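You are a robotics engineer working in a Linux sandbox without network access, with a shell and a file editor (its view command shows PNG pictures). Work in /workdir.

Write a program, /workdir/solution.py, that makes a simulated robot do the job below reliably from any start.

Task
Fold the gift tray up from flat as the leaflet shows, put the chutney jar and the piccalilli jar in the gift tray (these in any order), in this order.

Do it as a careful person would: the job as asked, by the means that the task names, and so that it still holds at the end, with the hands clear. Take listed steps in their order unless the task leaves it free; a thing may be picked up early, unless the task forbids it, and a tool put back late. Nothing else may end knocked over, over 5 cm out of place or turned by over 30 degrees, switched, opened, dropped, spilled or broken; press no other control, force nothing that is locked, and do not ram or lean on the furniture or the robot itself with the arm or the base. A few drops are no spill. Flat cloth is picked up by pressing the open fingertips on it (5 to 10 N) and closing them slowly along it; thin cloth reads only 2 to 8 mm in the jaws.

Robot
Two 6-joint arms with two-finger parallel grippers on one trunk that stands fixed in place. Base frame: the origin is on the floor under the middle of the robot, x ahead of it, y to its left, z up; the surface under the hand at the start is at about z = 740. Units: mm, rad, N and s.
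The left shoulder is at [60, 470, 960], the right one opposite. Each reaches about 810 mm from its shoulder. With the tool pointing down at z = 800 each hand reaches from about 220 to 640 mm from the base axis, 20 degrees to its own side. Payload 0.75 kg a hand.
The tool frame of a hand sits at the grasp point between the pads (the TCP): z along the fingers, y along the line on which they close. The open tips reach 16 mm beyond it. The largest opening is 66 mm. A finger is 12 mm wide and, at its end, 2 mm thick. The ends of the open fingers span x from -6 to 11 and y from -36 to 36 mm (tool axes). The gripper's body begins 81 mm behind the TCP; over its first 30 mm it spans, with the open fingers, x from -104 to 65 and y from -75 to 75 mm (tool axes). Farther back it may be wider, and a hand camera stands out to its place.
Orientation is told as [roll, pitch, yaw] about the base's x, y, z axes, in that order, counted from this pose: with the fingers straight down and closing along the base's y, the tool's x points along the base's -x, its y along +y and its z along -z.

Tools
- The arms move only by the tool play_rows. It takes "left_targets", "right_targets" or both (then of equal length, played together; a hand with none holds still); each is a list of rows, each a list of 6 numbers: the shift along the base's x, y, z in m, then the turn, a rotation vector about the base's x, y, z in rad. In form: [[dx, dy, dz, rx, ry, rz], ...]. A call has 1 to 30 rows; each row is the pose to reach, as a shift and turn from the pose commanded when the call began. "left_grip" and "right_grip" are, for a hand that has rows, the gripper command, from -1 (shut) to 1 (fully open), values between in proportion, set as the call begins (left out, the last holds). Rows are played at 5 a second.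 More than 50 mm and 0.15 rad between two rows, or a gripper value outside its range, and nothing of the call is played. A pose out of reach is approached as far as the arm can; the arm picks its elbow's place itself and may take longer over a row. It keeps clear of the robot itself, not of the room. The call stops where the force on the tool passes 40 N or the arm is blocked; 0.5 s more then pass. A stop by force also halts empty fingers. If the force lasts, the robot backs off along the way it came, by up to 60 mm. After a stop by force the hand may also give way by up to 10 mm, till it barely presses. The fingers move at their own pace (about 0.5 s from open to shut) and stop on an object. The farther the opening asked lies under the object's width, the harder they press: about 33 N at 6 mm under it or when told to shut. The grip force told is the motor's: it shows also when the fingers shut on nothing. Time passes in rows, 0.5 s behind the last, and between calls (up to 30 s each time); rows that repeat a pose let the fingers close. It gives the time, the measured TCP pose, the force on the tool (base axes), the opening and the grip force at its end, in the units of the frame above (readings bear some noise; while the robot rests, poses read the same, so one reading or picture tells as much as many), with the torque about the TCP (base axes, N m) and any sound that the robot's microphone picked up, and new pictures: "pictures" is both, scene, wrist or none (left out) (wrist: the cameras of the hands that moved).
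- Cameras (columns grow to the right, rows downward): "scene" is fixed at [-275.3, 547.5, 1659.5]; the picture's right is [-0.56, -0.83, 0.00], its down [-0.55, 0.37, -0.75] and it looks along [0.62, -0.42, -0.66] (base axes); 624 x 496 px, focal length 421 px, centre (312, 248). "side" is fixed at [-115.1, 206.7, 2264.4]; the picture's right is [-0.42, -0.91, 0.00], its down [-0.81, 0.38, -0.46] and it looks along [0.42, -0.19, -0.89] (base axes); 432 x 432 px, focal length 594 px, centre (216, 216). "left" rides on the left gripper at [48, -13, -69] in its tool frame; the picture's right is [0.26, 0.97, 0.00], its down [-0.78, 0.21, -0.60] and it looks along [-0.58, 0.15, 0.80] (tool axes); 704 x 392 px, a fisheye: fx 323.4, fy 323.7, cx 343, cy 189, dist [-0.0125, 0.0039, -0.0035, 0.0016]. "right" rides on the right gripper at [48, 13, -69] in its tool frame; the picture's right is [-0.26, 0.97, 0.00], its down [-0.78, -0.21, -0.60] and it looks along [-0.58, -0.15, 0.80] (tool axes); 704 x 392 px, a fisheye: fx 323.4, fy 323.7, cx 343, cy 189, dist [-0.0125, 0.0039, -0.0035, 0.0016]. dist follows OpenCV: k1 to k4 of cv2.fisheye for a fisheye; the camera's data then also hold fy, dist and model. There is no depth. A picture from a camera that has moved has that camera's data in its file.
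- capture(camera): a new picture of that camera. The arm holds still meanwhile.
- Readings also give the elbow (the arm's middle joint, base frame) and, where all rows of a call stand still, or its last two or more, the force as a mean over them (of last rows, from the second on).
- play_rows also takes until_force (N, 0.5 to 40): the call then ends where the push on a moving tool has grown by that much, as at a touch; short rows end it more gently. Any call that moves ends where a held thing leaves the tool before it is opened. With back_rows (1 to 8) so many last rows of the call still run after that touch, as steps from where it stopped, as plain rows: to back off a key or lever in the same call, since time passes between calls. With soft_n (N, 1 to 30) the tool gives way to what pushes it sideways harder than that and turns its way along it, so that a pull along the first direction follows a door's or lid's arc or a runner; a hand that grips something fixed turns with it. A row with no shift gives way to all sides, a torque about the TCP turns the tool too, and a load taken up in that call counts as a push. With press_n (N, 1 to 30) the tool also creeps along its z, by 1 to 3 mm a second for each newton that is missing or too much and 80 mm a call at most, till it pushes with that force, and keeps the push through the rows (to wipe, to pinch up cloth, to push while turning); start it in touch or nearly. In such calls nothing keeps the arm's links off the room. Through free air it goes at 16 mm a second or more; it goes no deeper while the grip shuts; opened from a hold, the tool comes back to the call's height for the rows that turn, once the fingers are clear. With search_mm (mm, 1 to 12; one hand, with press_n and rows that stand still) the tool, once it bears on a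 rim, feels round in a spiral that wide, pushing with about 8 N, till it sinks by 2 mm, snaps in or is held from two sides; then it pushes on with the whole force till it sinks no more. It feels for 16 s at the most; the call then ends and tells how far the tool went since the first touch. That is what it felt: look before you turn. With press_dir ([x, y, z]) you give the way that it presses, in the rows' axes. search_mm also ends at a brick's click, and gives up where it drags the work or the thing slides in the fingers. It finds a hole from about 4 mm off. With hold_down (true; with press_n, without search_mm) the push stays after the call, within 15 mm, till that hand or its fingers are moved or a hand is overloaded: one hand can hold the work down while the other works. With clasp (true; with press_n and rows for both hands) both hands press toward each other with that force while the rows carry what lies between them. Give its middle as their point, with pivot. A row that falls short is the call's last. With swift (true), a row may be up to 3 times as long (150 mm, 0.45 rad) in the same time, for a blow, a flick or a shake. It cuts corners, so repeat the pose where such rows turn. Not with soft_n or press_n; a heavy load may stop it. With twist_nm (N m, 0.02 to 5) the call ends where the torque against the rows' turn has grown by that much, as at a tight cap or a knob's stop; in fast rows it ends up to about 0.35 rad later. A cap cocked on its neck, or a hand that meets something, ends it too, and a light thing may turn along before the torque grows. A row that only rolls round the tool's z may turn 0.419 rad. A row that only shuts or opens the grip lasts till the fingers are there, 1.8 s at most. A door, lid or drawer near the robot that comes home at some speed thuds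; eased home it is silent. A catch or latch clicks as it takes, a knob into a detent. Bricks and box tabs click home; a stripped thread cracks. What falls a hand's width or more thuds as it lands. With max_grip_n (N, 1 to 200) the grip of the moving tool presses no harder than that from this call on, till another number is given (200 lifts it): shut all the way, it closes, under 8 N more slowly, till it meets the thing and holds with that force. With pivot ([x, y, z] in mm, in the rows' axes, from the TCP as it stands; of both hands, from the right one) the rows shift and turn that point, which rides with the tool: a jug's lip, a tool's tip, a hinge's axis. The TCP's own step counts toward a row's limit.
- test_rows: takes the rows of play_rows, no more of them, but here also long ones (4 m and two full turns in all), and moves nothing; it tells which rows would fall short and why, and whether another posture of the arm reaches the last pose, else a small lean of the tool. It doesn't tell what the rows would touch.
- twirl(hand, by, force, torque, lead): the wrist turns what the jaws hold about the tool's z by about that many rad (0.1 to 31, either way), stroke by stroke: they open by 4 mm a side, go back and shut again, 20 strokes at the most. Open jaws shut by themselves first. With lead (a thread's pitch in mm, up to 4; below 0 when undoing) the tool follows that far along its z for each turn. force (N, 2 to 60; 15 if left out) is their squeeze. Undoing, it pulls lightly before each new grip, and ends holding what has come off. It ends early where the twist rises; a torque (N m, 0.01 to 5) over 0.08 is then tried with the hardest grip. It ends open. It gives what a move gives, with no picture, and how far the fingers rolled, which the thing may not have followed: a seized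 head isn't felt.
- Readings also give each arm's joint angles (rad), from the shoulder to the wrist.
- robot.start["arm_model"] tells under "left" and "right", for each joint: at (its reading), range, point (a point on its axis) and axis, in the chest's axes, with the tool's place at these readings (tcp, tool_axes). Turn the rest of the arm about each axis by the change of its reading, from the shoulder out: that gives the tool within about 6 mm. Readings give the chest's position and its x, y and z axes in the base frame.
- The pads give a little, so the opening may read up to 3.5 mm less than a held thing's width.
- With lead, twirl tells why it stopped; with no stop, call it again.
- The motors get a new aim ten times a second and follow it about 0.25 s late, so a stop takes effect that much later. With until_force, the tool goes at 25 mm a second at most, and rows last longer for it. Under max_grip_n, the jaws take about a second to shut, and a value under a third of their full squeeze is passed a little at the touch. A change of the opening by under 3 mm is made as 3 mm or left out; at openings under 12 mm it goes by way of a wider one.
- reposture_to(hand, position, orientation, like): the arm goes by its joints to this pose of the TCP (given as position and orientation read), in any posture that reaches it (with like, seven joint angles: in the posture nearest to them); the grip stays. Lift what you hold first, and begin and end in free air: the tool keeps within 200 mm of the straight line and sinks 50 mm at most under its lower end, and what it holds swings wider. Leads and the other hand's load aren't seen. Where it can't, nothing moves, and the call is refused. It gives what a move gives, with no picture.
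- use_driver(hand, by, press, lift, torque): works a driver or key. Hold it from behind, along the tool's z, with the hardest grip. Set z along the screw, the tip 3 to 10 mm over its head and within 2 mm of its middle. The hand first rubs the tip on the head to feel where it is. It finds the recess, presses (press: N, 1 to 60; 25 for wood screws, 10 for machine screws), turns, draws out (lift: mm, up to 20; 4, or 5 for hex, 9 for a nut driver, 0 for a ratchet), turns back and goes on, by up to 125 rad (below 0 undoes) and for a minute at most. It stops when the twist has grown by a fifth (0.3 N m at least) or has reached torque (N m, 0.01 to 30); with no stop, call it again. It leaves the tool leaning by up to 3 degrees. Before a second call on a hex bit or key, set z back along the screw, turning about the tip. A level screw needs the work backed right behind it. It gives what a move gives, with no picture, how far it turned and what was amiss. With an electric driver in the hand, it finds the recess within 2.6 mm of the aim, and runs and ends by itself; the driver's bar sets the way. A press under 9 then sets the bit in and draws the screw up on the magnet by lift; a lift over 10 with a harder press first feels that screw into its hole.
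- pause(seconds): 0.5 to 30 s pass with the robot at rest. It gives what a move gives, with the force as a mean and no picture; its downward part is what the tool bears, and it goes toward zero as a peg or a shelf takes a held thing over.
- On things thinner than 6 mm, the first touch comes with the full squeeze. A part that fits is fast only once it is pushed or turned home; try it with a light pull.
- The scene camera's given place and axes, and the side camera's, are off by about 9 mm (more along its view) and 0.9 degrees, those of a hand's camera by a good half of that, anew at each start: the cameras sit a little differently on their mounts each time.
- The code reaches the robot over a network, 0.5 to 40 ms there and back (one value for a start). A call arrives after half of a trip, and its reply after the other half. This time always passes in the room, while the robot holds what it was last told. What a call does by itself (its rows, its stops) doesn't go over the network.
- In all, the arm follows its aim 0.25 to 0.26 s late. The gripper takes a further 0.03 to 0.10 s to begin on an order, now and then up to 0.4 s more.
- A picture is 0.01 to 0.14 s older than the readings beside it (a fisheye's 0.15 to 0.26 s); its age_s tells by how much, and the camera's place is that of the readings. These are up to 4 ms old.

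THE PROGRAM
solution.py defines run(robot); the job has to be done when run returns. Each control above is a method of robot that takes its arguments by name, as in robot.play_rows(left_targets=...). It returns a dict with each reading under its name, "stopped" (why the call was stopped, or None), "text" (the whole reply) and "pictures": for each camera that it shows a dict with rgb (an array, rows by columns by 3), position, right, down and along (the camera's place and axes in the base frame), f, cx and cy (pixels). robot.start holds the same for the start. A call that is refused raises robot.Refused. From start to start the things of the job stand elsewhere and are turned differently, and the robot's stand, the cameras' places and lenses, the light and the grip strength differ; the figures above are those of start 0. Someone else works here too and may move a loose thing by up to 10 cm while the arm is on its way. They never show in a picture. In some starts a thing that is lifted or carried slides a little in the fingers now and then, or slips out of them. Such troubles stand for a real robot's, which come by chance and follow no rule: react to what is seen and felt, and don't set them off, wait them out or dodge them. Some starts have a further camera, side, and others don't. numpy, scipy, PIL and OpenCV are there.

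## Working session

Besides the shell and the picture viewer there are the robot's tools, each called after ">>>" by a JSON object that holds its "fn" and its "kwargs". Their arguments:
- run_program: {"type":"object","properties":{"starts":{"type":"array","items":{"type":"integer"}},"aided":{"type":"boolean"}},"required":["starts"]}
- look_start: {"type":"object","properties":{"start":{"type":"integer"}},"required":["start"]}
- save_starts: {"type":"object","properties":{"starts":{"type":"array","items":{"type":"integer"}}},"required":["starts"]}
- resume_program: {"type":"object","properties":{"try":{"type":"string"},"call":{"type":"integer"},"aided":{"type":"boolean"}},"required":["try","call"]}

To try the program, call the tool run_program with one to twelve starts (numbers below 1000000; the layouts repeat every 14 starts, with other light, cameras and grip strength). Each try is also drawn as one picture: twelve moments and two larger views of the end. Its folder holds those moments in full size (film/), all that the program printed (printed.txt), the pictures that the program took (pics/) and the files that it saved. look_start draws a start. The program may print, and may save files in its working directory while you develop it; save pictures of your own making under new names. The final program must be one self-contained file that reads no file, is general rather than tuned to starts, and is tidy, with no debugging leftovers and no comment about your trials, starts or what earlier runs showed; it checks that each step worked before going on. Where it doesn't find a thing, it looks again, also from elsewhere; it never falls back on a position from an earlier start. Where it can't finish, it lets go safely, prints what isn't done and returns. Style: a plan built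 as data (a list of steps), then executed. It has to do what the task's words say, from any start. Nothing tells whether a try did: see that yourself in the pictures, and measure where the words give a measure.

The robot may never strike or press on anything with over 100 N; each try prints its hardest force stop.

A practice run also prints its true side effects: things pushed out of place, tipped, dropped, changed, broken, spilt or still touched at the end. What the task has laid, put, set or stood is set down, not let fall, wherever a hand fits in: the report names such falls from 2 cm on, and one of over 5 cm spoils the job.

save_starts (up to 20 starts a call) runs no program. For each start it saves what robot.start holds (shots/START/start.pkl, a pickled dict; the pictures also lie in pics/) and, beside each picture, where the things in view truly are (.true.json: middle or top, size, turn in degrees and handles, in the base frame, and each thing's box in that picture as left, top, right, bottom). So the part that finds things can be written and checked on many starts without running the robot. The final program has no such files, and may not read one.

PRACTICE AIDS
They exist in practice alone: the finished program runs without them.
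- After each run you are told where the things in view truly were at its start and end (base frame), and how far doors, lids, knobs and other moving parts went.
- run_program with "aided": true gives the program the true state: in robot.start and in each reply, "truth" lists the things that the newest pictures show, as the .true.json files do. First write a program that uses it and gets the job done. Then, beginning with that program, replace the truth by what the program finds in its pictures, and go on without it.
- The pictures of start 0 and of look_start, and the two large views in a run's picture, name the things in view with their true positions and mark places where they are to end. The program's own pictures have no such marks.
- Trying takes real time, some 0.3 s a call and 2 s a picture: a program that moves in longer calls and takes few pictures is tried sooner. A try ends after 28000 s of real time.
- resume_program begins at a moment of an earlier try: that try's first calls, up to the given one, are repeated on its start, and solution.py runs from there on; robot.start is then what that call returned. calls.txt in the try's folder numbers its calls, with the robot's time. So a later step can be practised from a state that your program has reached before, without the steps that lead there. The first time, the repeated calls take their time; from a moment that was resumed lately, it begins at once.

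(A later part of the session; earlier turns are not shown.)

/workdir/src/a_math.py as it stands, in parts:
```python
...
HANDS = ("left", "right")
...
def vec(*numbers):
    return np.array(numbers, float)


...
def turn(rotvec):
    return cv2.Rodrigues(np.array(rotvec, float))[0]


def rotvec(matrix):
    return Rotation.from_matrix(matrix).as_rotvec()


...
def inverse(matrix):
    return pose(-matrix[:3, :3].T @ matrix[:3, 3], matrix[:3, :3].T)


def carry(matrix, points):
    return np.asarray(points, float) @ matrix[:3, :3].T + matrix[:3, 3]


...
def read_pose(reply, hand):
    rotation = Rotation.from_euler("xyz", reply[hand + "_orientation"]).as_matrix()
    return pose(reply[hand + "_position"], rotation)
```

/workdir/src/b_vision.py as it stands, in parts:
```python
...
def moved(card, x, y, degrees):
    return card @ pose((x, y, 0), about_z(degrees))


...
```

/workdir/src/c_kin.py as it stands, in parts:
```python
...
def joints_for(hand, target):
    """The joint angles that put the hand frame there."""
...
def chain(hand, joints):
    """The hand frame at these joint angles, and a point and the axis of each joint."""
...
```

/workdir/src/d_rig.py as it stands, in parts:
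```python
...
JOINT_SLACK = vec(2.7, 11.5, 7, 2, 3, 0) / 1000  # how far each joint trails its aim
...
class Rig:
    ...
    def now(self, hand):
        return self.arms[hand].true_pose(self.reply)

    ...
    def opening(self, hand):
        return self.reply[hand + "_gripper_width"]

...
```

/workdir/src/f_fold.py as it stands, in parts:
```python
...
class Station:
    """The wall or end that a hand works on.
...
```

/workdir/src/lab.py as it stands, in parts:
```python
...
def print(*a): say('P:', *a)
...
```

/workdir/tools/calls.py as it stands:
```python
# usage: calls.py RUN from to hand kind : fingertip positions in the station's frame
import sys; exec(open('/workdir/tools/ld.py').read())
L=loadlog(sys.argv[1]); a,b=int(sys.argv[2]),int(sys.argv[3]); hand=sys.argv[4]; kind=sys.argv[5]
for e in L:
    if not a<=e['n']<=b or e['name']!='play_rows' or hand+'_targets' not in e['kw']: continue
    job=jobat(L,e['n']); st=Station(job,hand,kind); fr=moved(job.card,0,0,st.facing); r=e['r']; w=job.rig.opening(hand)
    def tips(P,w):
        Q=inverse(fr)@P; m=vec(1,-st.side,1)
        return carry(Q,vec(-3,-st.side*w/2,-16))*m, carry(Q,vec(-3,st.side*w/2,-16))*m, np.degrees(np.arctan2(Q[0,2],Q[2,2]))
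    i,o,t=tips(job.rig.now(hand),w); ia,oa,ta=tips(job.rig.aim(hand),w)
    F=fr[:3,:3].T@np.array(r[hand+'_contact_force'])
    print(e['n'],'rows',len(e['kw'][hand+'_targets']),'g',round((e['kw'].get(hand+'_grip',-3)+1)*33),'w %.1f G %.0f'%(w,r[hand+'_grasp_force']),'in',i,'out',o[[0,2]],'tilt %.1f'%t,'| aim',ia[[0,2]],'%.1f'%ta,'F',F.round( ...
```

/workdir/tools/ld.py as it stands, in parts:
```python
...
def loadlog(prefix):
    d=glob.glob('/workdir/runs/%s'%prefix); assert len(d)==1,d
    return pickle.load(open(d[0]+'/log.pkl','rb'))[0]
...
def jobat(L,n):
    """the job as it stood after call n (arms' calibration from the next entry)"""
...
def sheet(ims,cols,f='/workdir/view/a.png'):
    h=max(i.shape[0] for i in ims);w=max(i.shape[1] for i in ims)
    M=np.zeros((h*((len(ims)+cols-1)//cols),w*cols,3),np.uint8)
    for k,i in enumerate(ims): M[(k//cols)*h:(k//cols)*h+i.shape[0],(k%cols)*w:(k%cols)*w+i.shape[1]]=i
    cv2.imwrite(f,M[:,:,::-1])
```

```bash
cd /workdir && cat > tools/pinches.py <<'EOF'
import sys; exec(open('/workdir/tools/ld.py').read())
for d in sorted(glob.glob('/workdir/runs/%s*'%sys.argv[1])):
    L=loadlog(d.split('/')[-1]); out=open(d+'/out.txt').read().split('\n')
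    for k,e in enumerate(L):
        if e['name']!='play_rows' or e['kw'].get('max_grip_n')!=10: continue
        hand='left' if 'left_targets' in e['kw'] else 'right'
        title=[l for l in out[:e['line']] if l.startswith('P: lift')][-1]; kind='wall' if 'wall' in title else 'flap'
        s=''
        for ee in L[k-1:k+2]:
            job=jobat(L,ee['n']); st=Station(job,hand,kind); fr=moved(job.card,0,0,st.facing); w=job.rig.opening(hand)
            Q=inverse(fr)@job.rig.now(hand); i,o=carry(Q,vec(-3,-st.side*w/2,-16)), carry(Q,vec(-3,st.side*w/2,-16))
            s+=' | w%4.1f x%5.1f %5.1f z%4.1f %4.1f%s'%(w,i[0],o[0],i[2],o[2],' STOP' if ee['r']['stopped'] else '')
        first=L[k-2]['name']=='capture'
        print(d[-2:],e['n'],hand[0],kind[0],'1' if first else '2',s,'OK' if w>52 else '')
EOF
python3 tools/pinches.py 033 | grep -v "^29\|^34 [6-9]\|^34 1"
```

```text
28 47 r w 1  | w65.0 x 48.3 113.3 z 0.4 -1.1 | w60.1 x 50.3 110.4 z 0.4 -0.4 | w46.0 x 51.2  96.0 z 0.7 11.2 
28 54 r w 1  | w66.0 x 49.1 115.0 z 0.2 -1.2 | w58.0 x 50.1 108.0 z 0.5 -0.6 | w45.2 x 49.9  93.8 z 0.5 11.1 
28 61 r w 1  | w66.0 x 47.5 113.5 z 0.3 -1.1 | w60.3 x 49.2 109.5 z 0.5 -0.7 | w59.3 x 49.0 106.6 z 0.5 14.6 OK
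28 64 r w 2  | w63.4 x 48.2 111.6 z 0.4 -0.8 | w58.5 x 50.5 109.0 z 0.5 -0.5 | w57.2 x 49.3 105.6 z 0.7 10.4 STOP OK
28 72 r w 1  | w65.3 x 47.1 112.4 z 1.6 -1.0 | w50.7 x 57.7 108.3 z 0.5 -1.1 | w49.1 x 52.2 100.0 z 0.5 11.6 
28 75 r w 2  | w53.0 x 51.5 104.5 z 0.7 -1.1 | w47.3 x 58.2 105.4 z 0.3 -1.2 | w44.5 x 46.6  86.5 z 0.8 20.6 
28 87 r w 1  | w64.7 x 47.4 112.0 z 1.2 -1.1 | w54.1 x 54.7 108.8 z 0.6 -0.9 | w52.8 x 51.0 102.4 z 0.8 12.7 OK
28 90 r w 2  | w56.7 x 50.8 107.5 z 0.7 -1.0 | w50.2 x 58.0 108.1 z 0.5 -0.7 | w48.4 x 45.1  86.2 z 1.4 27.0 
30 55 r w 1  | w65.9 x 47.6 113.5 z 2.2  0.7 | w57.5 x 51.7 109.2 z 2.4  1.2 | w44.8 x 53.3  96.8 z 2.2 12.8 
30 62 r w 1  | w65.9 x 45.5 111.3 z 2.2  0.4 | w62.6 x 46.9 109.4 z 2.4  1.0 | w61.6 x 46.9 106.7 z 2.5 17.2 OK
30 65 r w 2  | w65.9 x 46.4 112.3 z 2.0  0.5 | w62.4 x 47.6 110.0 z 2.2  1.0 | w58.6 x 47.7 103.6 z 2.7 20.4 STOP OK
30 73 r w 1  | w64.3 x 47.9 112.1 z 3.3  0.4 | w55.1 x 53.3 108.4 z 2.2  0.3 | w53.2 x 51.1 103.0 z 2.3 14.1 OK
30 76 r w 2  | w57.2 x 49.4 106.5 z 2.2  0.2 | w51.8 x 54.2 105.9 z 2.4  0.5 | w48.9 x 49.4  96.5 z 3.0 15.9 STOP 
30 89 r w 1  | w64.8 x 47.3 112.0 z 2.9  0.4 | w55.9 x 52.7 108.5 z 2.3  0.5 | w54.8 x 51.0 104.4 z 2.3 14.8 OK
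30 92 r w 2  | w58.6 x 50.2 108.8 z 2.0  0.2 | w53.2 x 54.9 108.1 z 2.2  0.3 | w48.9 x 46.2  88.3 z 2.8 27.7 
30 99 l w 1  | w65.9 x 45.0 110.9 z 2.5  1.2 | w51.3 x 54.7 106.0 z 2.5  2.3 | w44.8 x 55.3  98.6 z 2.5 13.8 
30 106 l w 1  | w65.9 x 44.8 110.7 z 2.5  1.5 | w59.9 x 49.0 108.9 z 2.2  1.5 | w47.0 x 50.0  95.7 z 2.7 13.8 
30 113 l w 1  | w65.9 x 45.6 111.5 z 2.3  1.3 | w47.0 x 56.3 103.3 z 2.7  2.3 | w45.6 x 53.1  97.2 z 2.4 13.9 
30 122 l w 1  | w64.8 x 45.2 109.9 z 3.0  0.4 | w55.1 x 53.3 108.4 z 2.6  0.6 | w53.2 x 51.5 104.4 z 2.5  8.2 STOP OK
30 130 l w 1  | w65.1 x 46.7 111.7 z 2.6  0.2 | w55.6 x 53.6 109.2 z 2.3  0.4 | w53.7 x 52.6 104.9 z 2.4 14.7 OK
30 133 l w 2  | w57.5 x 51.2 108.7 z 2.1  0.5 | w52.9 x 53.5 106.4 z 2.4  0.8 | w45.6 x 49.9  89.3 z 3.1 26.1 
30 140 l w 1  | w64.5 x 45.3 109.8 z 2.6  0.4 | w58.3 x 51.2 109.5 z 2.7  0.7 | w57.2 x 51.1 106.8 z 2.4 15.4 OK
30 143 l w 2  | w61.3 x 50.4 111.6 z 2.2  0.6 | w56.7 x 52.3 109.0 z 2.3  0.5 | w54.3 x 49.2 101.4 z 2.8 18.0 STOP OK
30 156 l w 1  | w64.5 x 45.4 109.8 z 3.6  0.6 | w54.3 x 53.7 108.0 z 2.3  0.2 | w51.6 x 52.8 103.2 z 2.4 13.4 
30 159 l w 2  | w55.4 x 50.2 105.6 z 2.3  0.3 | w48.3 x 56.8 105.1 z 2.4  0.4 | w47.8 x 44.8  86.5 z 3.6 26.9 
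30 166 l w 1  | w64.5 x 46.1 110.5 z 3.6  0.6 | w52.7 x 54.5 107.2 z 2.3  0.3 | w51.3 x 51.7 101.8 z 2.5 13.6 
34 31 r w 1  | w66.0 x 47.7 113.7 z 1.9  0.3 | w59.8 x 49.2 109.0 z 1.8  0.6 | w46.5 x 49.8  95.1 z 1.8 12.4 
34 38 r w 1  | w66.0 x 46.5 112.5 z 1.7 -0.0 | w61.4 x 48.0 109.3 z 1.5  0.4 | w60.5 x 48.0 106.8 z 1.9 16.3 OK
34 41 r w 2  | w64.7 x 47.7 112.4 z 1.7  0.6 | w61.0 x 48.8 109.7 z 1.8  1.0 | w55.4 x 48.2  99.7 z 2.2 22.5 STOP OK
34 49 r w 1  | w64.2 x 47.7 111.8 z 2.2 -0.5 | w55.5 x 52.9 108.4 z 1.7 -0.4 | w54.1 x 51.0 103.6 z 1.8 14.4 OK
34 52 r w 2  | w58.2 x 49.5 107.7 z 1.9  0.1 | w52.3 x 54.5 106.8 z 1.8 -0.1 | w49.3 x 46.6  90.6 z 2.1 24.3 
37 41 r w 1  | w66.1 x 47.2 113.3 z 1.8  0.7 | w59.9 x 48.5 108.4 z 1.9  0.9 | w45.4 x 49.5  93.7 z 2.5 12.9 
37 48 r w 1  | w65.8 x 46.5 112.3 z 2.1  0.3 | w61.0 x 48.7 109.7 z 1.9  0.6 | w60.2 x 48.6 107.1 z 2.4 16.5 OK
37 51 r w 2  | w64.4 x 48.4 112.8 z 1.8  0.9 | w59.9 x 49.9 109.7 z 2.1  0.8 | w56.8 x 47.6  95.2 z 3.4 34.3 OK
37 58 l w 1  | w66.1 x 48.1 114.2 z 1.5  0.0 | w59.6 x 49.3 108.9 z 1.6  0.6 | w58.8 x 49.2 106.3 z 1.7 15.8 OK
37 61 l w 2  | w63.0 x 48.9 111.9 z 1.5  0.4 | w59.4 x 49.8 109.1 z 1.7  0.7 | w56.8 x 48.9 104.0 z 2.1 16.0 STOP OK
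37 69 l w 1  | w64.7 x 47.1 111.8 z 2.9  0.2 | w51.8 x 56.2 107.9 z 1.7  0.2 | w50.1 x 50.9  99.7 z 1.7 12.9 
37 72 l w 2  | w53.8 x 50.4 104.2 z 1.7  0.1 | w47.6 x 56.9 104.5 z 1.6  0.0 | w47.6 x 45.0  87.6 z 3.1 24.3 
37 84 l w 1  | w64.7 x 48.4 113.1 z 2.9  0.2 | w51.0 x 57.0 107.9 z 1.8  0.2 | w49.3 x 51.7  99.7 z 1.6 12.9 
37 87 l w 2  | w52.9 x 49.5 102.3 z 2.2  0.2 | w46.5 x 56.4 102.9 z 1.9  0.3 | w46.2 x 44.3  84.2 z 3.9 27.1 
37 94 l w 1  | w65.0 x 48.1 113.1 z 2.8  0.3 | w50.4 x 57.3 107.7 z 1.7  0.0 | w48.7 x 55.0 103.6 z 2.0  2.3 STOP 
37 102 l w 1  | w64.4 x 48.8 113.2 z 2.5  0.3 | w54.9 x 53.1 108.0 z 1.7  0.1 | w53.5 x 50.7 102.8 z 1.6 14.0 OK
37 105 l w 2  | w57.7 x 50.0 107.6 z 1.6  0.1 | w52.6 x 55.0 107.5 z 1.8  0.2 | w49.8 x 47.8  93.6 z 1.9 21.4 
39 34 r w 1  | w66.0 x 48.5 114.5 z 1.0 -0.3 | w59.2 x 50.5 109.6 z 1.1  0.3 | w47.1 x 51.5  97.3 z 1.3 12.2 
39 41 r w 1  | w66.0 x 47.0 113.0 z 1.2 -0.1 | w61.1 x 48.0 109.1 z 1.1 -0.1 | w59.5 x 49.0 106.8 z 1.4 15.4 OK
39 44 r w 2  | w63.5 x 48.5 112.0 z 1.0  0.5 | w60.1 x 49.0 109.1 z 1.2  0.3 | w44.3 x 48.0  85.2 z 2.3 26.3 
39 51 r w 1  | w66.0 x 47.4 113.4 z 0.9 -0.4 | w57.7 x 51.1 108.8 z 1.3  0.3 | w56.7 x 51.0 105.9 z 1.3 15.1 OK
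39 60 r w 1  | w64.8 x 47.1 111.9 z 2.3 -0.0 | w51.5 x 56.2 107.7 z 1.2 -0.3 | w49.6 x 52.5 100.9 z 1.2 12.2 
39 63 r w 2  | w53.3 x 51.3 104.6 z 1.5 -0.1 | w48.4 x 57.9 106.3 z 1.1 -0.1 | w48.4 x 43.7  85.6 z 2.3 26.3 
39 70 r w 1  | w64.5 x 47.3 111.7 z 2.1 -0.3 | w49.9 x 57.7 107.6 z 1.2 -0.3 | w47.7 x 52.2  99.1 z 1.5 10.1 STOP 
39 83 l w 1  | w66.0 x 46.6 112.6 z 1.9  1.2 | w47.4 x 55.8 103.2 z 1.9  1.8 | w44.6 x 51.5  94.6 z 2.1 13.6 
39 90 l w 1  | w66.0 x 46.2 112.2 z 1.8  0.9 | w48.0 x 55.6 103.6 z 1.9  1.8 | w45.3 x 52.0  95.7 z 2.1 13.9 
39 99 l w 1  | w64.5 x 46.5 110.9 z 2.6 -0.1 | w58.0 x 50.5 108.5 z 1.8 -0.0 | w57.4 x 50.1 106.0 z 2.1 15.0 OK
39 102 l w 2  | w61.1 x 49.7 110.8 z 1.6 -0.3 | w57.7 x 51.2 108.8 z 1.7 -0.1 | w53.6 x 49.7 102.0 z 2.5 14.3 STOP OK
39 110 l w 1  | w64.8 x 46.8 111.6 z 2.4 -0.4 | w53.6 x 54.7 108.3 z 2.1  0.1 | w52.4 x 50.8 101.9 z 2.1 13.7 OK
39 113 l w 2  | w56.4 x 50.3 106.7 z 2.1  0.0 | w49.6 x 56.9 106.5 z 1.8 -0.1 | w49.0 x 48.1  93.3 z 2.6 21.6 
41 60 r w 1  | w66.0 x 47.8 113.8 z 1.7  0.2 | w59.5 x 49.4 108.9 z 1.8  0.3 | w58.5 x 49.5 106.3 z 1.9 15.9 OK
41 63 r w 2  | w62.6 x 49.0 111.6 z 1.8  0.8 | w59.2 x 49.9 109.1 z 1.7  0.4 | w45.6 x 47.0  86.2 z 2.5 26.0 
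41 70 r w 1  | w66.0 x 47.3 113.3 z 1.7  0.1 | w58.8 x 50.0 108.8 z 1.8  0.6 | w57.8 x 50.1 106.1 z 1.9 16.0 OK
41 73 r w 2  | w61.9 x 48.8 110.7 z 1.5  0.0 | w58.1 x 50.2 108.3 z 1.8  0.6 | w54.4 x 46.3  92.7 z 2.6 31.1 OK
41 80 l w 1  | w66.0 x 47.2 113.2 z 3.2  1.7 | w57.5 x 51.5 109.0 z 3.3  2.0 | w56.1 x 51.6 106.0 z 3.6 17.3 OK
41 83 l w 2  | w59.5 x 51.6 111.1 z 3.0  2.2 | w55.8 x 52.7 108.5 z 3.0  2.1 | w44.9 x 48.8  85.9 z 5.1 30.4 
41 90 l w 1  | w65.3 x 46.2 111.5 z 3.3  1.8 | w59.8 x 48.7 108.5 z 3.2  1.7 | w58.8 x 48.2 105.4 z 3.9 17.5 OK
41 93 l w 2  | w62.9 x 48.6 111.5 z 2.9  1.8 | w59.5 x 49.0 108.5 z 3.2  1.7 | w55.8 x 47.3  93.0 z 5.0 37.0 OK
41 129 r f 1  | w66.0 x130.9 196.8 z 2.4  1.0 | w61.9 x131.6 193.5 z 2.1  0.8 | w60.9 x131.6 190.9 z 2.3 16.4 OK
41 132 r f 2  | w64.9 x131.8 196.7 z 1.8  0.8 | w61.5 x132.4 193.9 z 2.2  1.0 | w56.8 x132.8 179.3 z 3.1 35.7 OK
41 139 l f 1  | w66.0 x131.7 197.7 z 2.8  1.5 | w60.5 x132.6 193.1 z 3.2  2.0 | w59.8 x132.5 190.6 z 3.7 17.7 OK
41 142 l f 2  | w63.9 x132.0 195.9 z 2.9  2.1 | w60.2 x133.2 193.3 z 2.9  1.5 | w55.4 x133.4 178.8 z 5.3 37.0 OK
```

```bash
cd /workdir && python3 tools/calls.py 033_start28 90 97 right wall | cut -c1-150; tail -12 runs/033_start28/out.txt | cut -c1-150 | head -5;  python3 tools/calls.py 033_start39 112 119 left wall | cut -c1-150; ls runs/033_start28 runs/033_start28/film
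```

```text
90 rows 6 g 46 w 50.2 G 8 in [ 58.  -52.4   0.5] out [108.1  -0.7] tilt 1.4 | aim [ 66.1 -16.7] 0.0 F [-3.  1. 14.] 
91 rows 8 g -66 w 48.4 G 8 in [ 45.1 -47.5   1.4] out [86.2 27. ] tilt -31.9 | aim [ 43.5 -15. ] -33.0 F [ 4.  1. 20.] 
92 rows 8 g 52 w 52.3 G 0 in [ 43.7 -49.9  67.9] out [95.7 73.4] tilt -6.1 | aim [42.6 69.8] -5.0 F [-7.  5. -2.] 
93 rows 11 g 66 w 66.0 G 0 in [147.4 -26.8 149.8] out [174.9 147.7] tilt -0.4 | aim [148. 149.] -0.0 F [-6.  5. -1.] 
94 rows 4 g 66 w 66.0 G 0 in [174.4   3.3 194.7] out [216.4 192.9] tilt -0.6 | aim [175. 194.] -0.0 F [ 0.  0. -5.] 
95 rows 8 g 66 w 66.0 G 0 in [224.6  -2.9 267.5] out [224.4 263.9] tilt -0.9 | aim [227. 264.] -0.0 F [-1.  1. -4.] 
96 rows 11 g 66 w 66.0 G 0 in [135.5 -96.8 247.5] out [195.1 246.9] tilt 0.1 | aim [136.3 244. ] -0.0 F [-6.  4.  2.] 
   L93 lr FAIL 4 0.03 (331 -86 -115) err [ 55.7 -58.3 -53.7] W+=12
   L94 lr FAIL 34 0.22 (379 -112 -130) err [-14.1  15.7   0.2] W+=12
   L94 lr FAIL 34 0.21 (379 -112 -130) err [-15.    8.1   0.4] W+=12
   L94 lr FAIL 34 0.22 (379 -112 -130) err [-14.1  15.7   0.2] W+=12
   L95 lr FAIL 8 0.04 (327 -176 -91) err [-26.7 -76.9 -88.8] W+=12
112 rows 4 g 56 w 56.4 G 0 in [ 50.3 -49.3   2.1] out [106.7   0. ] tilt 2.2 | aim [ 60.7 -18.4] -1.5 F [-8. -3. 22.] 
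113 rows 6 g 46 w 49.6 G 8 in [ 56.9 -50.8   1.8] out [106.5  -0.1] tilt 2.2 | aim [ 67.3 -18.8] -0.2 F [-7. -3.  9.] 
114 rows 7 g -66 w 49.0 G 9 in [ 48.1 -47.3   2.6] out [93.3 21.6] tilt -22.8 | aim [ 46.8 -16. ] -24.1 F [14.  5. 22.] 
115 rows 8 g 53 w 53.0 G 0 in [ 44.  -51.1  64.5] out [96.7 69.9] tilt -5.8 | aim [42.5 69.8] -5.0 F [-9. -5. -2.] 
116 rows 11 g 66 w 66.0 G 0 in [175.4 -31.3 150.8] out [201.7 148.5] tilt -0.2 | aim [175.5 149. ] -0.0 F [-5. -4. -1.] 
117 rows 4 g 66 w 66.0 G 0 in [200.6  -0.7 193.5] out [241.2 191.1] tilt -0.1 | aim [201.9 194. ] -0.0 F [-0.  1. -4.] 
118 rows 8 g 66 w 66.0 G 0 in [250.5  -5.1 267.7] out [248.9 263.8] tilt -0.7 | aim [254. 264.] -0.0 F [-1. -1. -3.] 
119 rows 11 g 66 w 66.0 G 0 in [ 166.7 -101.4  247.8] out [225.8 246.9] tilt 0.3 | aim [165.1 244. ] -0.0 F [-4. -4.  0.] 
runs/033_start28:
calls.txt
film
film.png
log.pkl
out.txt
pics
printed.txt
solution.py

runs/033_start28/film:
00_0s.png
01_21s.png
02_38s.png
03_55s.png
04_68s.png
05_88s.png
06_100s.png
07_123s.png
08_138s.png
09_167s.png
10_188s.png
11_216s.png
```

```bash
cd /workdir && python3 - <<'EOF'
exec(open('tools/ld.py').read())
ims=[]
for run,n in (('033_start28',93),('033_start39',116)):
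    L=loadlog(run); job=jobat(L,n)
    for h in HANDS: ims.append(job.rig.reply['pictures'][h]['rgb'])
sheet(ims,2)
EOF
```

```text
(no output)
```

View /workdir/view/a.png

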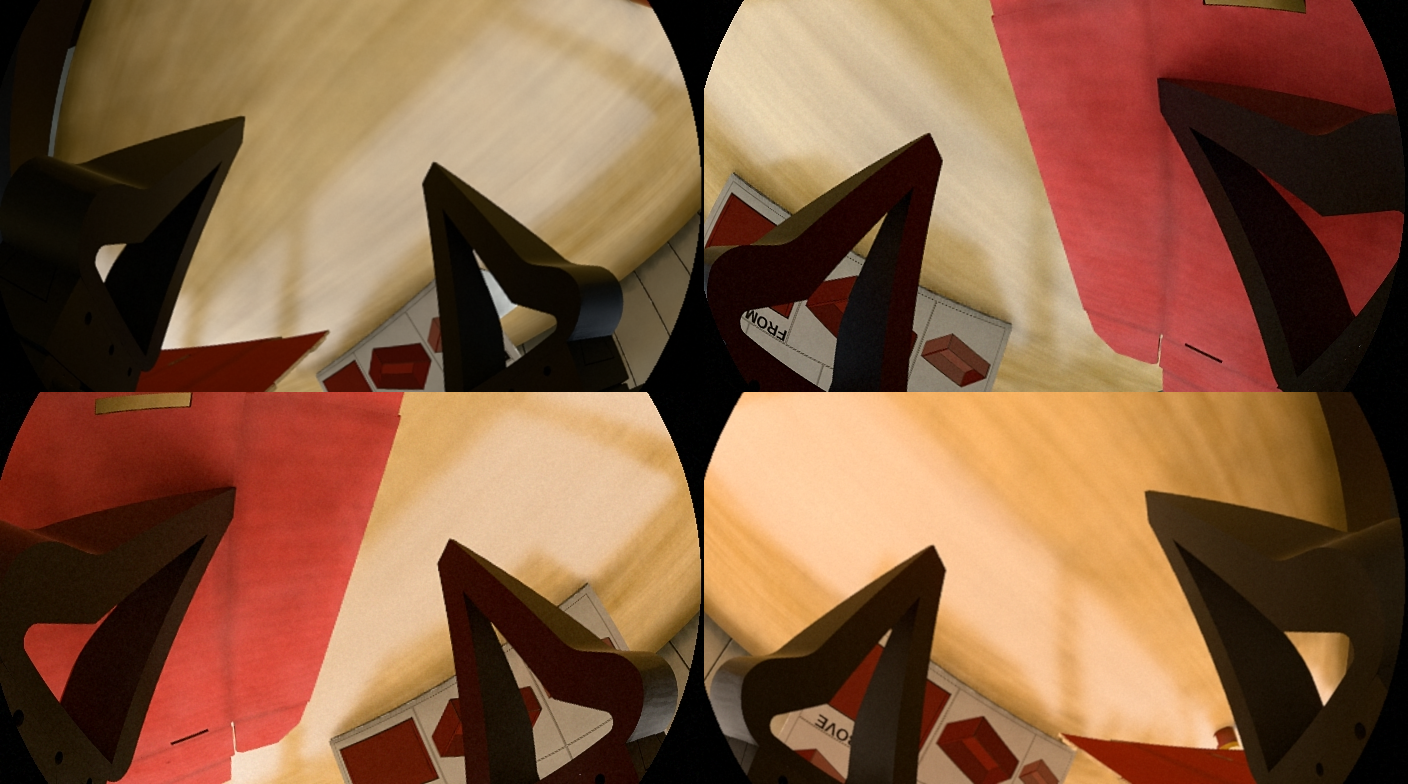

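```bash
cd /workdir
python3 - <<'EOF'
exec(open('tools/ld.py').read())
rows=[]
for d in sorted(glob.glob('/workdir/runs/033*')):
    L=loadlog(d.split('/')[-1])
    for k,e in enumerate(L[:-1]):
        if e['r'].get('stopped'): break
        if e['name']!='play_rows': continue
        a,b,c=pickle.loads(e['state'])
        for h in HANDS:
            if h+'_targets' not in e['kw']: continue
            T=e['kw'][h+'_targets']
            if len(T)<3 or np.abs(np.array(T[-1])-T[-2]).max()>1e-4: continue
            P=read_pose(e['r'],h)
            if P[2,3]<740+16+20: continue
            if abs(e['r'][h+'_gripper_width']-43)<8 and e['r'][h+'_grasp_force']>5: continue
            if P[2,3]<830 and e['r'][h+'_gripper_width']<60: continue
            A=b[h]; qc=joints_for(h,A['command']); qr=joints_for(h,P)
            rows.append((h,qc,qr,A['lag']/np.where(JOINT_SLACK>0,JOINT_SLACK,1),A['joints'],d[-2:]))
pickle.dump(rows,open('/tmp/rows.pkl','wb'))
print(len(rows))
np.set_printoptions(precision=2)
for j in range(6):
    y=np.array([(r[2]-r[1])[j] for r in rows])*1000
    def feats(r):
        h,q=r[0],r[1]; P,pts,ax=chain(h,q)
        g=vec(0,0,-1); tq=lambda p:(np.cross(p-pts[j],g)@ax[j])/1000
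        return [1,r[3][j],tq(P[:3,3]+P[:3,2]*100),tq(pts[3]) if j<3 else 0, tq(pts[2]) if j<2 else 0, tq(P[:3,3]+P[:3,2]*100+P[:3,0]*100)-tq(P[:3,3]+P[:3,2]*100)]
    X=np.array([feats(r) for r in rows]); c=np.linalg.lstsq(X,y,rcond=None)[0]
    print(j,'mean %.1f sd %.1f'%(y.mean(),y.std()),c,'res %.1f'%(y-X@c).std())
m=np.array([np.r_[turn([0,0,-r[4][0]])@(chain(r[0],r[2])[0][:3,3]-chain(r[0],r[4])[0][:3,3]),np.degrees(turn([0,0,-r[4][0]])@rotvec(chain(r[0],r[2])[0][:3,:3]@chain(r[0],r[4])[0][:3,:3].T))] for r in rows])
print('miss mean',m.mean(0),'sd',m.std(0))
EOF
```

```text
340
0 mean 0.4 sd 3.4 [ 0.24 -2.22  0.    0.    0.    0.  ] res 2.5
1 mean 7.9 sd 13.1 [ -53.32  -12.69   77.63  117.88 -136.9   -18.03] res 4.5
2 mean -6.2 sd 9.0 [  47.13   -7.97  -59.32 -150.13    0.     40.48] res 5.4
3 mean 0.9 sd 11.1 [  0.68  -2.89 545.31   0.     0.   -20.78] res 5.1
4 mean 20.1 sd 7.8 [ 21.83  -0.33 375.99   0.     0.   -30.07] res 6.4
5 mean -0.8 sd 11.9 [ -0.81   0.    -0.     0.     0.   309.6 ] res 10.3
miss mean [ 0.36  0.01  0.07 -0.    1.31 -0.01] sd [1.66 1.05 2.41 0.26 0.68 0.3 ]
```

```bash
cd /workdir && python3 - <<'EOF'
exec(open('tools/ld.py').read())
np.set_printoptions(precision=2)
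rows=pickle.load(open('/tmp/rows.pkl','rb'))
m=np.array([np.degrees(turn([0,0,-r[4][0]])@rotvec(chain(r[0],r[2])[0][:3,:3]@chain(r[0],r[4])[0][:3,:3].T)) for r in rows])
X=np.array([[1,r[3][1],r[3][2],r[3][4]] for r in rows]); c=np.linalg.lstsq(X,m[:,1],rcond=None)[0]; print(c,(m[:,1]-X@c).std())
res=m[:,1]-X@c
for s in sorted(set(r[5] for r in rows)):
    for h in HANDS:
        k=[i for i,r in enumerate(rows) if r[5]==s and r[0]==h]
        print(s,h,len(k),'pitch %.2f sd %.2f'%(res[k].mean(),res[k].std()),'roll %.2f sd %.2f'%(m[k,0].mean(),m[k,0].std()))
EOF
```

```text
[ 1.28 -0.6  -0.39 -0.07] 0.323437491817396
28 left 19 pitch 0.61 sd 0.34 roll -0.06 sd 0.29
28 right 20 pitch -0.09 sd 0.30 roll 0.15 sd 0.27
29 left 14 pitch 0.02 sd 0.15 roll -0.15 sd 0.15
29 right 14 pitch 0.04 sd 0.16 roll 0.15 sd 0.18
30 left 18 pitch -0.19 sd 0.27 roll -0.10 sd 0.17
30 right 18 pitch -0.06 sd 0.25 roll 0.10 sd 0.22
32 left 17 pitch -0.10 sd 0.27 roll -0.23 sd 0.18
32 right 17 pitch -0.32 sd 0.25 roll 0.10 sd 0.20
34 left 14 pitch -0.02 sd 0.33 roll -0.14 sd 0.11
34 right 14 pitch -0.21 sd 0.28 roll 0.02 sd 0.24
37 left 18 pitch -0.10 sd 0.32 roll -0.20 sd 0.24
37 right 18 pitch -0.06 sd 0.29 roll 0.12 sd 0.24
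39 left 19 pitch 0.23 sd 0.26 roll -0.09 sd 0.20
39 right 19 pitch -0.05 sd 0.25 roll 0.03 sd 0.19
41 left 51 pitch 0.03 sd 0.24 roll -0.04 sd 0.27
41 right 50 pitch 0.05 sd 0.23 roll 0.12 sd 0.27
```

```bash
cd /workdir && python3 - <<'EOF'
exec(open('tools/ld.py').read())
for d in sorted(glob.glob('/workdir/runs/033*')):
    L=loadlog(d.split('/')[-1]); out=open(d+'/out.txt').read().split('\n')
    for k,e in enumerate(L):
        if e['name']=='pause' and e['kw']['seconds']==20:
            hand='left' if 'left_targets' in L[k-1]['kw'] else 'right'
            s=''
            for ee in L[k-1:k+1]:
                job=jobat(L,ee['n']); st=Station(job,hand,'wall'); fr=moved(job.card,0,0,st.facing); w=job.rig.opening(hand)
                Q=inverse(fr)@job.rig.now(hand); o=carry(Q,vec(-3,st.side*w/2,-16))
                s+=' | r %.1f a %.1f y %.0f tilt %.1f F %s'%(np.hypot(o[0]-56,o[2]-1),np.degrees(np.arctan2(o[2]-1,o[0]-56)),o[1],np.degrees(np.arctan2(Q[0,2],Q[2,2])),(fr[:3,:3].T@ee['r'][hand+'_contact_force']).round(0))
            T={t['name']:t for t in L[k+3]['r'].get('truth',[])}
            print(d[-2:],hand[0],s,[l for l in out[e['line']:] if l.startswith('   L')][0][-32:])
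EOF
```

```text
30 r  | r 45.5 a 144.7 y 34 tilt 48.4 F [ 6. -5.  7.] | r 46.3 a 147.4 y 33 tilt 48.3 F [ 2. -2.  6.] 0.1] e-+=-13 e++=-13 W-=13 W+=89
30 l  | r 46.3 a 146.3 y -34 tilt 50.7 F [8. 5. 9.] | r 47.0 a 149.2 y -34 tilt 50.6 F [4. 2. 5.] =-13 e+-=-15 e++=-13 W-=90 W+=89
37 r  | r 44.8 a 147.0 y 33 tilt 48.7 F [ 8. -8.  9.] | r 45.7 a 150.3 y 33 tilt 48.6 F [ 4. -3.  6.] 0.1] e--=-15 e+-=-15 W-=90 W+=12
37 l  | r 45.0 a 145.8 y -34 tilt 50.5 F [ 7.  4. 10.] | r 45.5 a 148.5 y -34 tilt 50.4 F [4. 1. 6.] =-13 e+-=-15 e++=-13 W-=90 W+=89
41 r  | r 45.7 a 145.4 y 33 tilt 49.2 F [ 9. -5.  8.] | r 46.4 a 148.2 y 33 tilt 49.2 F [ 3. -1.  5.] 0.8] e-+=-13 e++=-13 W-=19 W+=89
41 l  | r 45.6 a 145.1 y -32 tilt 49.5 F [8. 6. 8.] | r 46.3 a 148.5 y -33 tilt 49.4 F [4. 2. 7.] =-13 e+-=-13 e++=-13 W-=89 W+=89
```

```bash
cd /workdir && cat tools/dry.py; sed -n 1,90p src/a_math.py | grep -n "^def \|^[A-Z_]* =" 
```

```text
# dry run of solution.py (dev build) on a kinematic fake robot with ideal vision: dry.py [layout ...] [-v]
import sys,pickle,os
src=open('/workdir/solution.py').read(); os.chdir('/tmp'); exec(src)
LAY={0:((451,-65,98),(680,243),(333,-403)),1:((417,4,-123),(358,240),(450,-316)),2:((474,33,91),(283,237),(439,-322)),3:((434,49,111),(289,323),(427,-315)),4:((349,-135,5),(310,237),(361,-379)),5:((403,-1,113),(331,268),(459,-294)),6:((372,-61,-24),(451,257),(547,-341)),7:((424,90,113),(506,296),(370,-298)),8:((422,-53,-137),(514,411),(378,-318)),9:((444,-152,81),(536,233),(327,-512)),10:((372,-108,-106),(372,233),(422,-309)),11:((401,-32,16),(456,213),(236,-280)),12:((429,-76,133),(446,249),(391,-287)),13:((499,17,-71),(514,251),(313,-286))}
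LOW=[]
class Fake:
    Refused=RuntimeError
    def __init__(s):
        s.t=0; s.P={'left':pose((359,675,1020)),'right':pose((315,-161,1075))}; s.w={'left':66,'right':66}; s.heard=None; s.start=s.rep()
    def rep(s):
        r=dict(time=s.t,stopped=None,text='',pictures={},heard=s.heard); s.heard=None
        for h in HANDS: r.update({h+'_position':list(s.P[h][:3,3]),h+'_orientation':list(Rotation.from_matrix(s.P[h][:3,:3]).as_euler('xyz')),h+'_contact_force':[0,0,0],h+'_ft_torque':[0,0,0],h+'_gripper_width':s.w[h],h+'_grasp_force':0})
        return r
    def play_rows(s,**k):
        for h in HANDS:
            if h+'_targets' in k:
                R=np.array(k[h+'_targets']); assert len(R)<=30; prev=np.zeros(6)
                for r in R:
                    assert np.linalg.norm(r[:3]-prev[:3])<.05 and np.linalg.norm(rotvec(turn(r[3:])@turn(prev[3:]).T))<.15,('row too long',h); prev=r
                    p=gripper_points(pose(s.P[h][:3,3]+r[:3]*1000,turn(r[3:])@s.P[h][:3,:3]),s.w[h]); LOW.append((len(MARKS)-1,p[p[:,2]<795]))
                    if np.maximum(p[:,0]-190,p[:,2]-833).min()<8: say('  !! platform',h,len(MARKS)-1)
                    if p[:-56,2].min()<755: say('  !! table',h,len(MARKS)-1)
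                s.P[h]=pose(s.P[h][:3,3]+R[-1,:3]*1000,turn(R[-1,3:])@s.P[h][:3,:3])
                if h+'_grip' in k: s.w[h]=(k[h+'_grip']+1)*33
                if k.get('max_grip_n')==10: s.w[h]=59
                if k.get('max_grip_n')==20: s.w[h]=41
                if k.get('max_grip_n')==5: s.heard='click, click'
        s.t+=len(R)*.2+.5; return s.rep()
    def pause(s,seconds): s.t+=seconds; return s.rep()
    def capture(s,camera): return s.rep()
def _survey(job):
    job.rig.travel({h:mirrored(h,*LOOKOUTS[1]) for h in HANDS}); job.card=on_table(*lay[0])
    for a in job.rig.arms.values(): a.droop*=0
PLAN[0]=PLAN[0]._replace(action=_survey); Arm.learn_droop=lambda s,r:None
def _look(job,hands):
    for n,a in job.angles.items():
        if n in job.doubts and n[0]=='wall' and a==55: job.angles[n]=87
    job.doubts={}; return True
_Job.look=_look
def search_jars(job,known):
    for l in JAR_LOOKOUTS: job.rig.travel({h:mirrored(h,*l) for h in HANDS})
    return [vec(*p) for p in lay[1:]]
def lid_near(job,hand,place,within,others): return place
def peek(*a): pass
_cg=choose_grasp
def choose_grasp(*a): r=_cg(*a); say('  !! grasp',a[1].round(),r[0],round(r[1]),r[2]); return r
for k in [int(a) for a in sys.argv[1:] if a!='-v'] or LAY:
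    lay=LAY[k]; OUT.clear(); MARKS.clear(); LOG.clear(); builtins.print('layout',k,end=' '); run(Fake())
    builtins.print('   ',' | '.join(dict.fromkeys(l.strip() for l in OUT[:-1] if l.startswith(('  !!','Trace','P:   ')) or '-v' in sys.argv)), MARKS[-1][1], 'calls t=%.0f'%LOG[-1]['r']['time'])
    if OUT[-1].startswith('Trace'): builtins.print(OUT[-1][-900:])
P=np.concatenate([p for m,p in LOW if 5<=m<=18 and len(p)])
for y in (200,250,340,350,360,370): q=P[np.abs(P[:,1])>y]; len(q) and builtins.print('|y|>',y,'x',q[:,0].min().round(),q[:,0].max().round())
18:HANDS = ("left", "right")
19:SIDE = {"left": 1, "right": -1}
20:OTHER = {"left": "right", "right": "left"}
21:TABLE = 740.0
24:def vec(*numbers):
28:def unit(v):
32:def turn(rotvec):
36:def rotvec(matrix):
40:def about_x(degrees):
44:def about_y(degrees):
48:def about_z(degrees):
52:def pose(position=(0, 0, 0), rotation=np.eye(3)):
59:def inverse(matrix):
63:def carry(matrix, points):
67:def nudge(six):
71:def unnudge(matrix):
75:def shifted(matrix, *shift):
79:def heading(matrix):
83:def wrap(degrees, period=360.0):
87:def read_pose(reply, hand):
```

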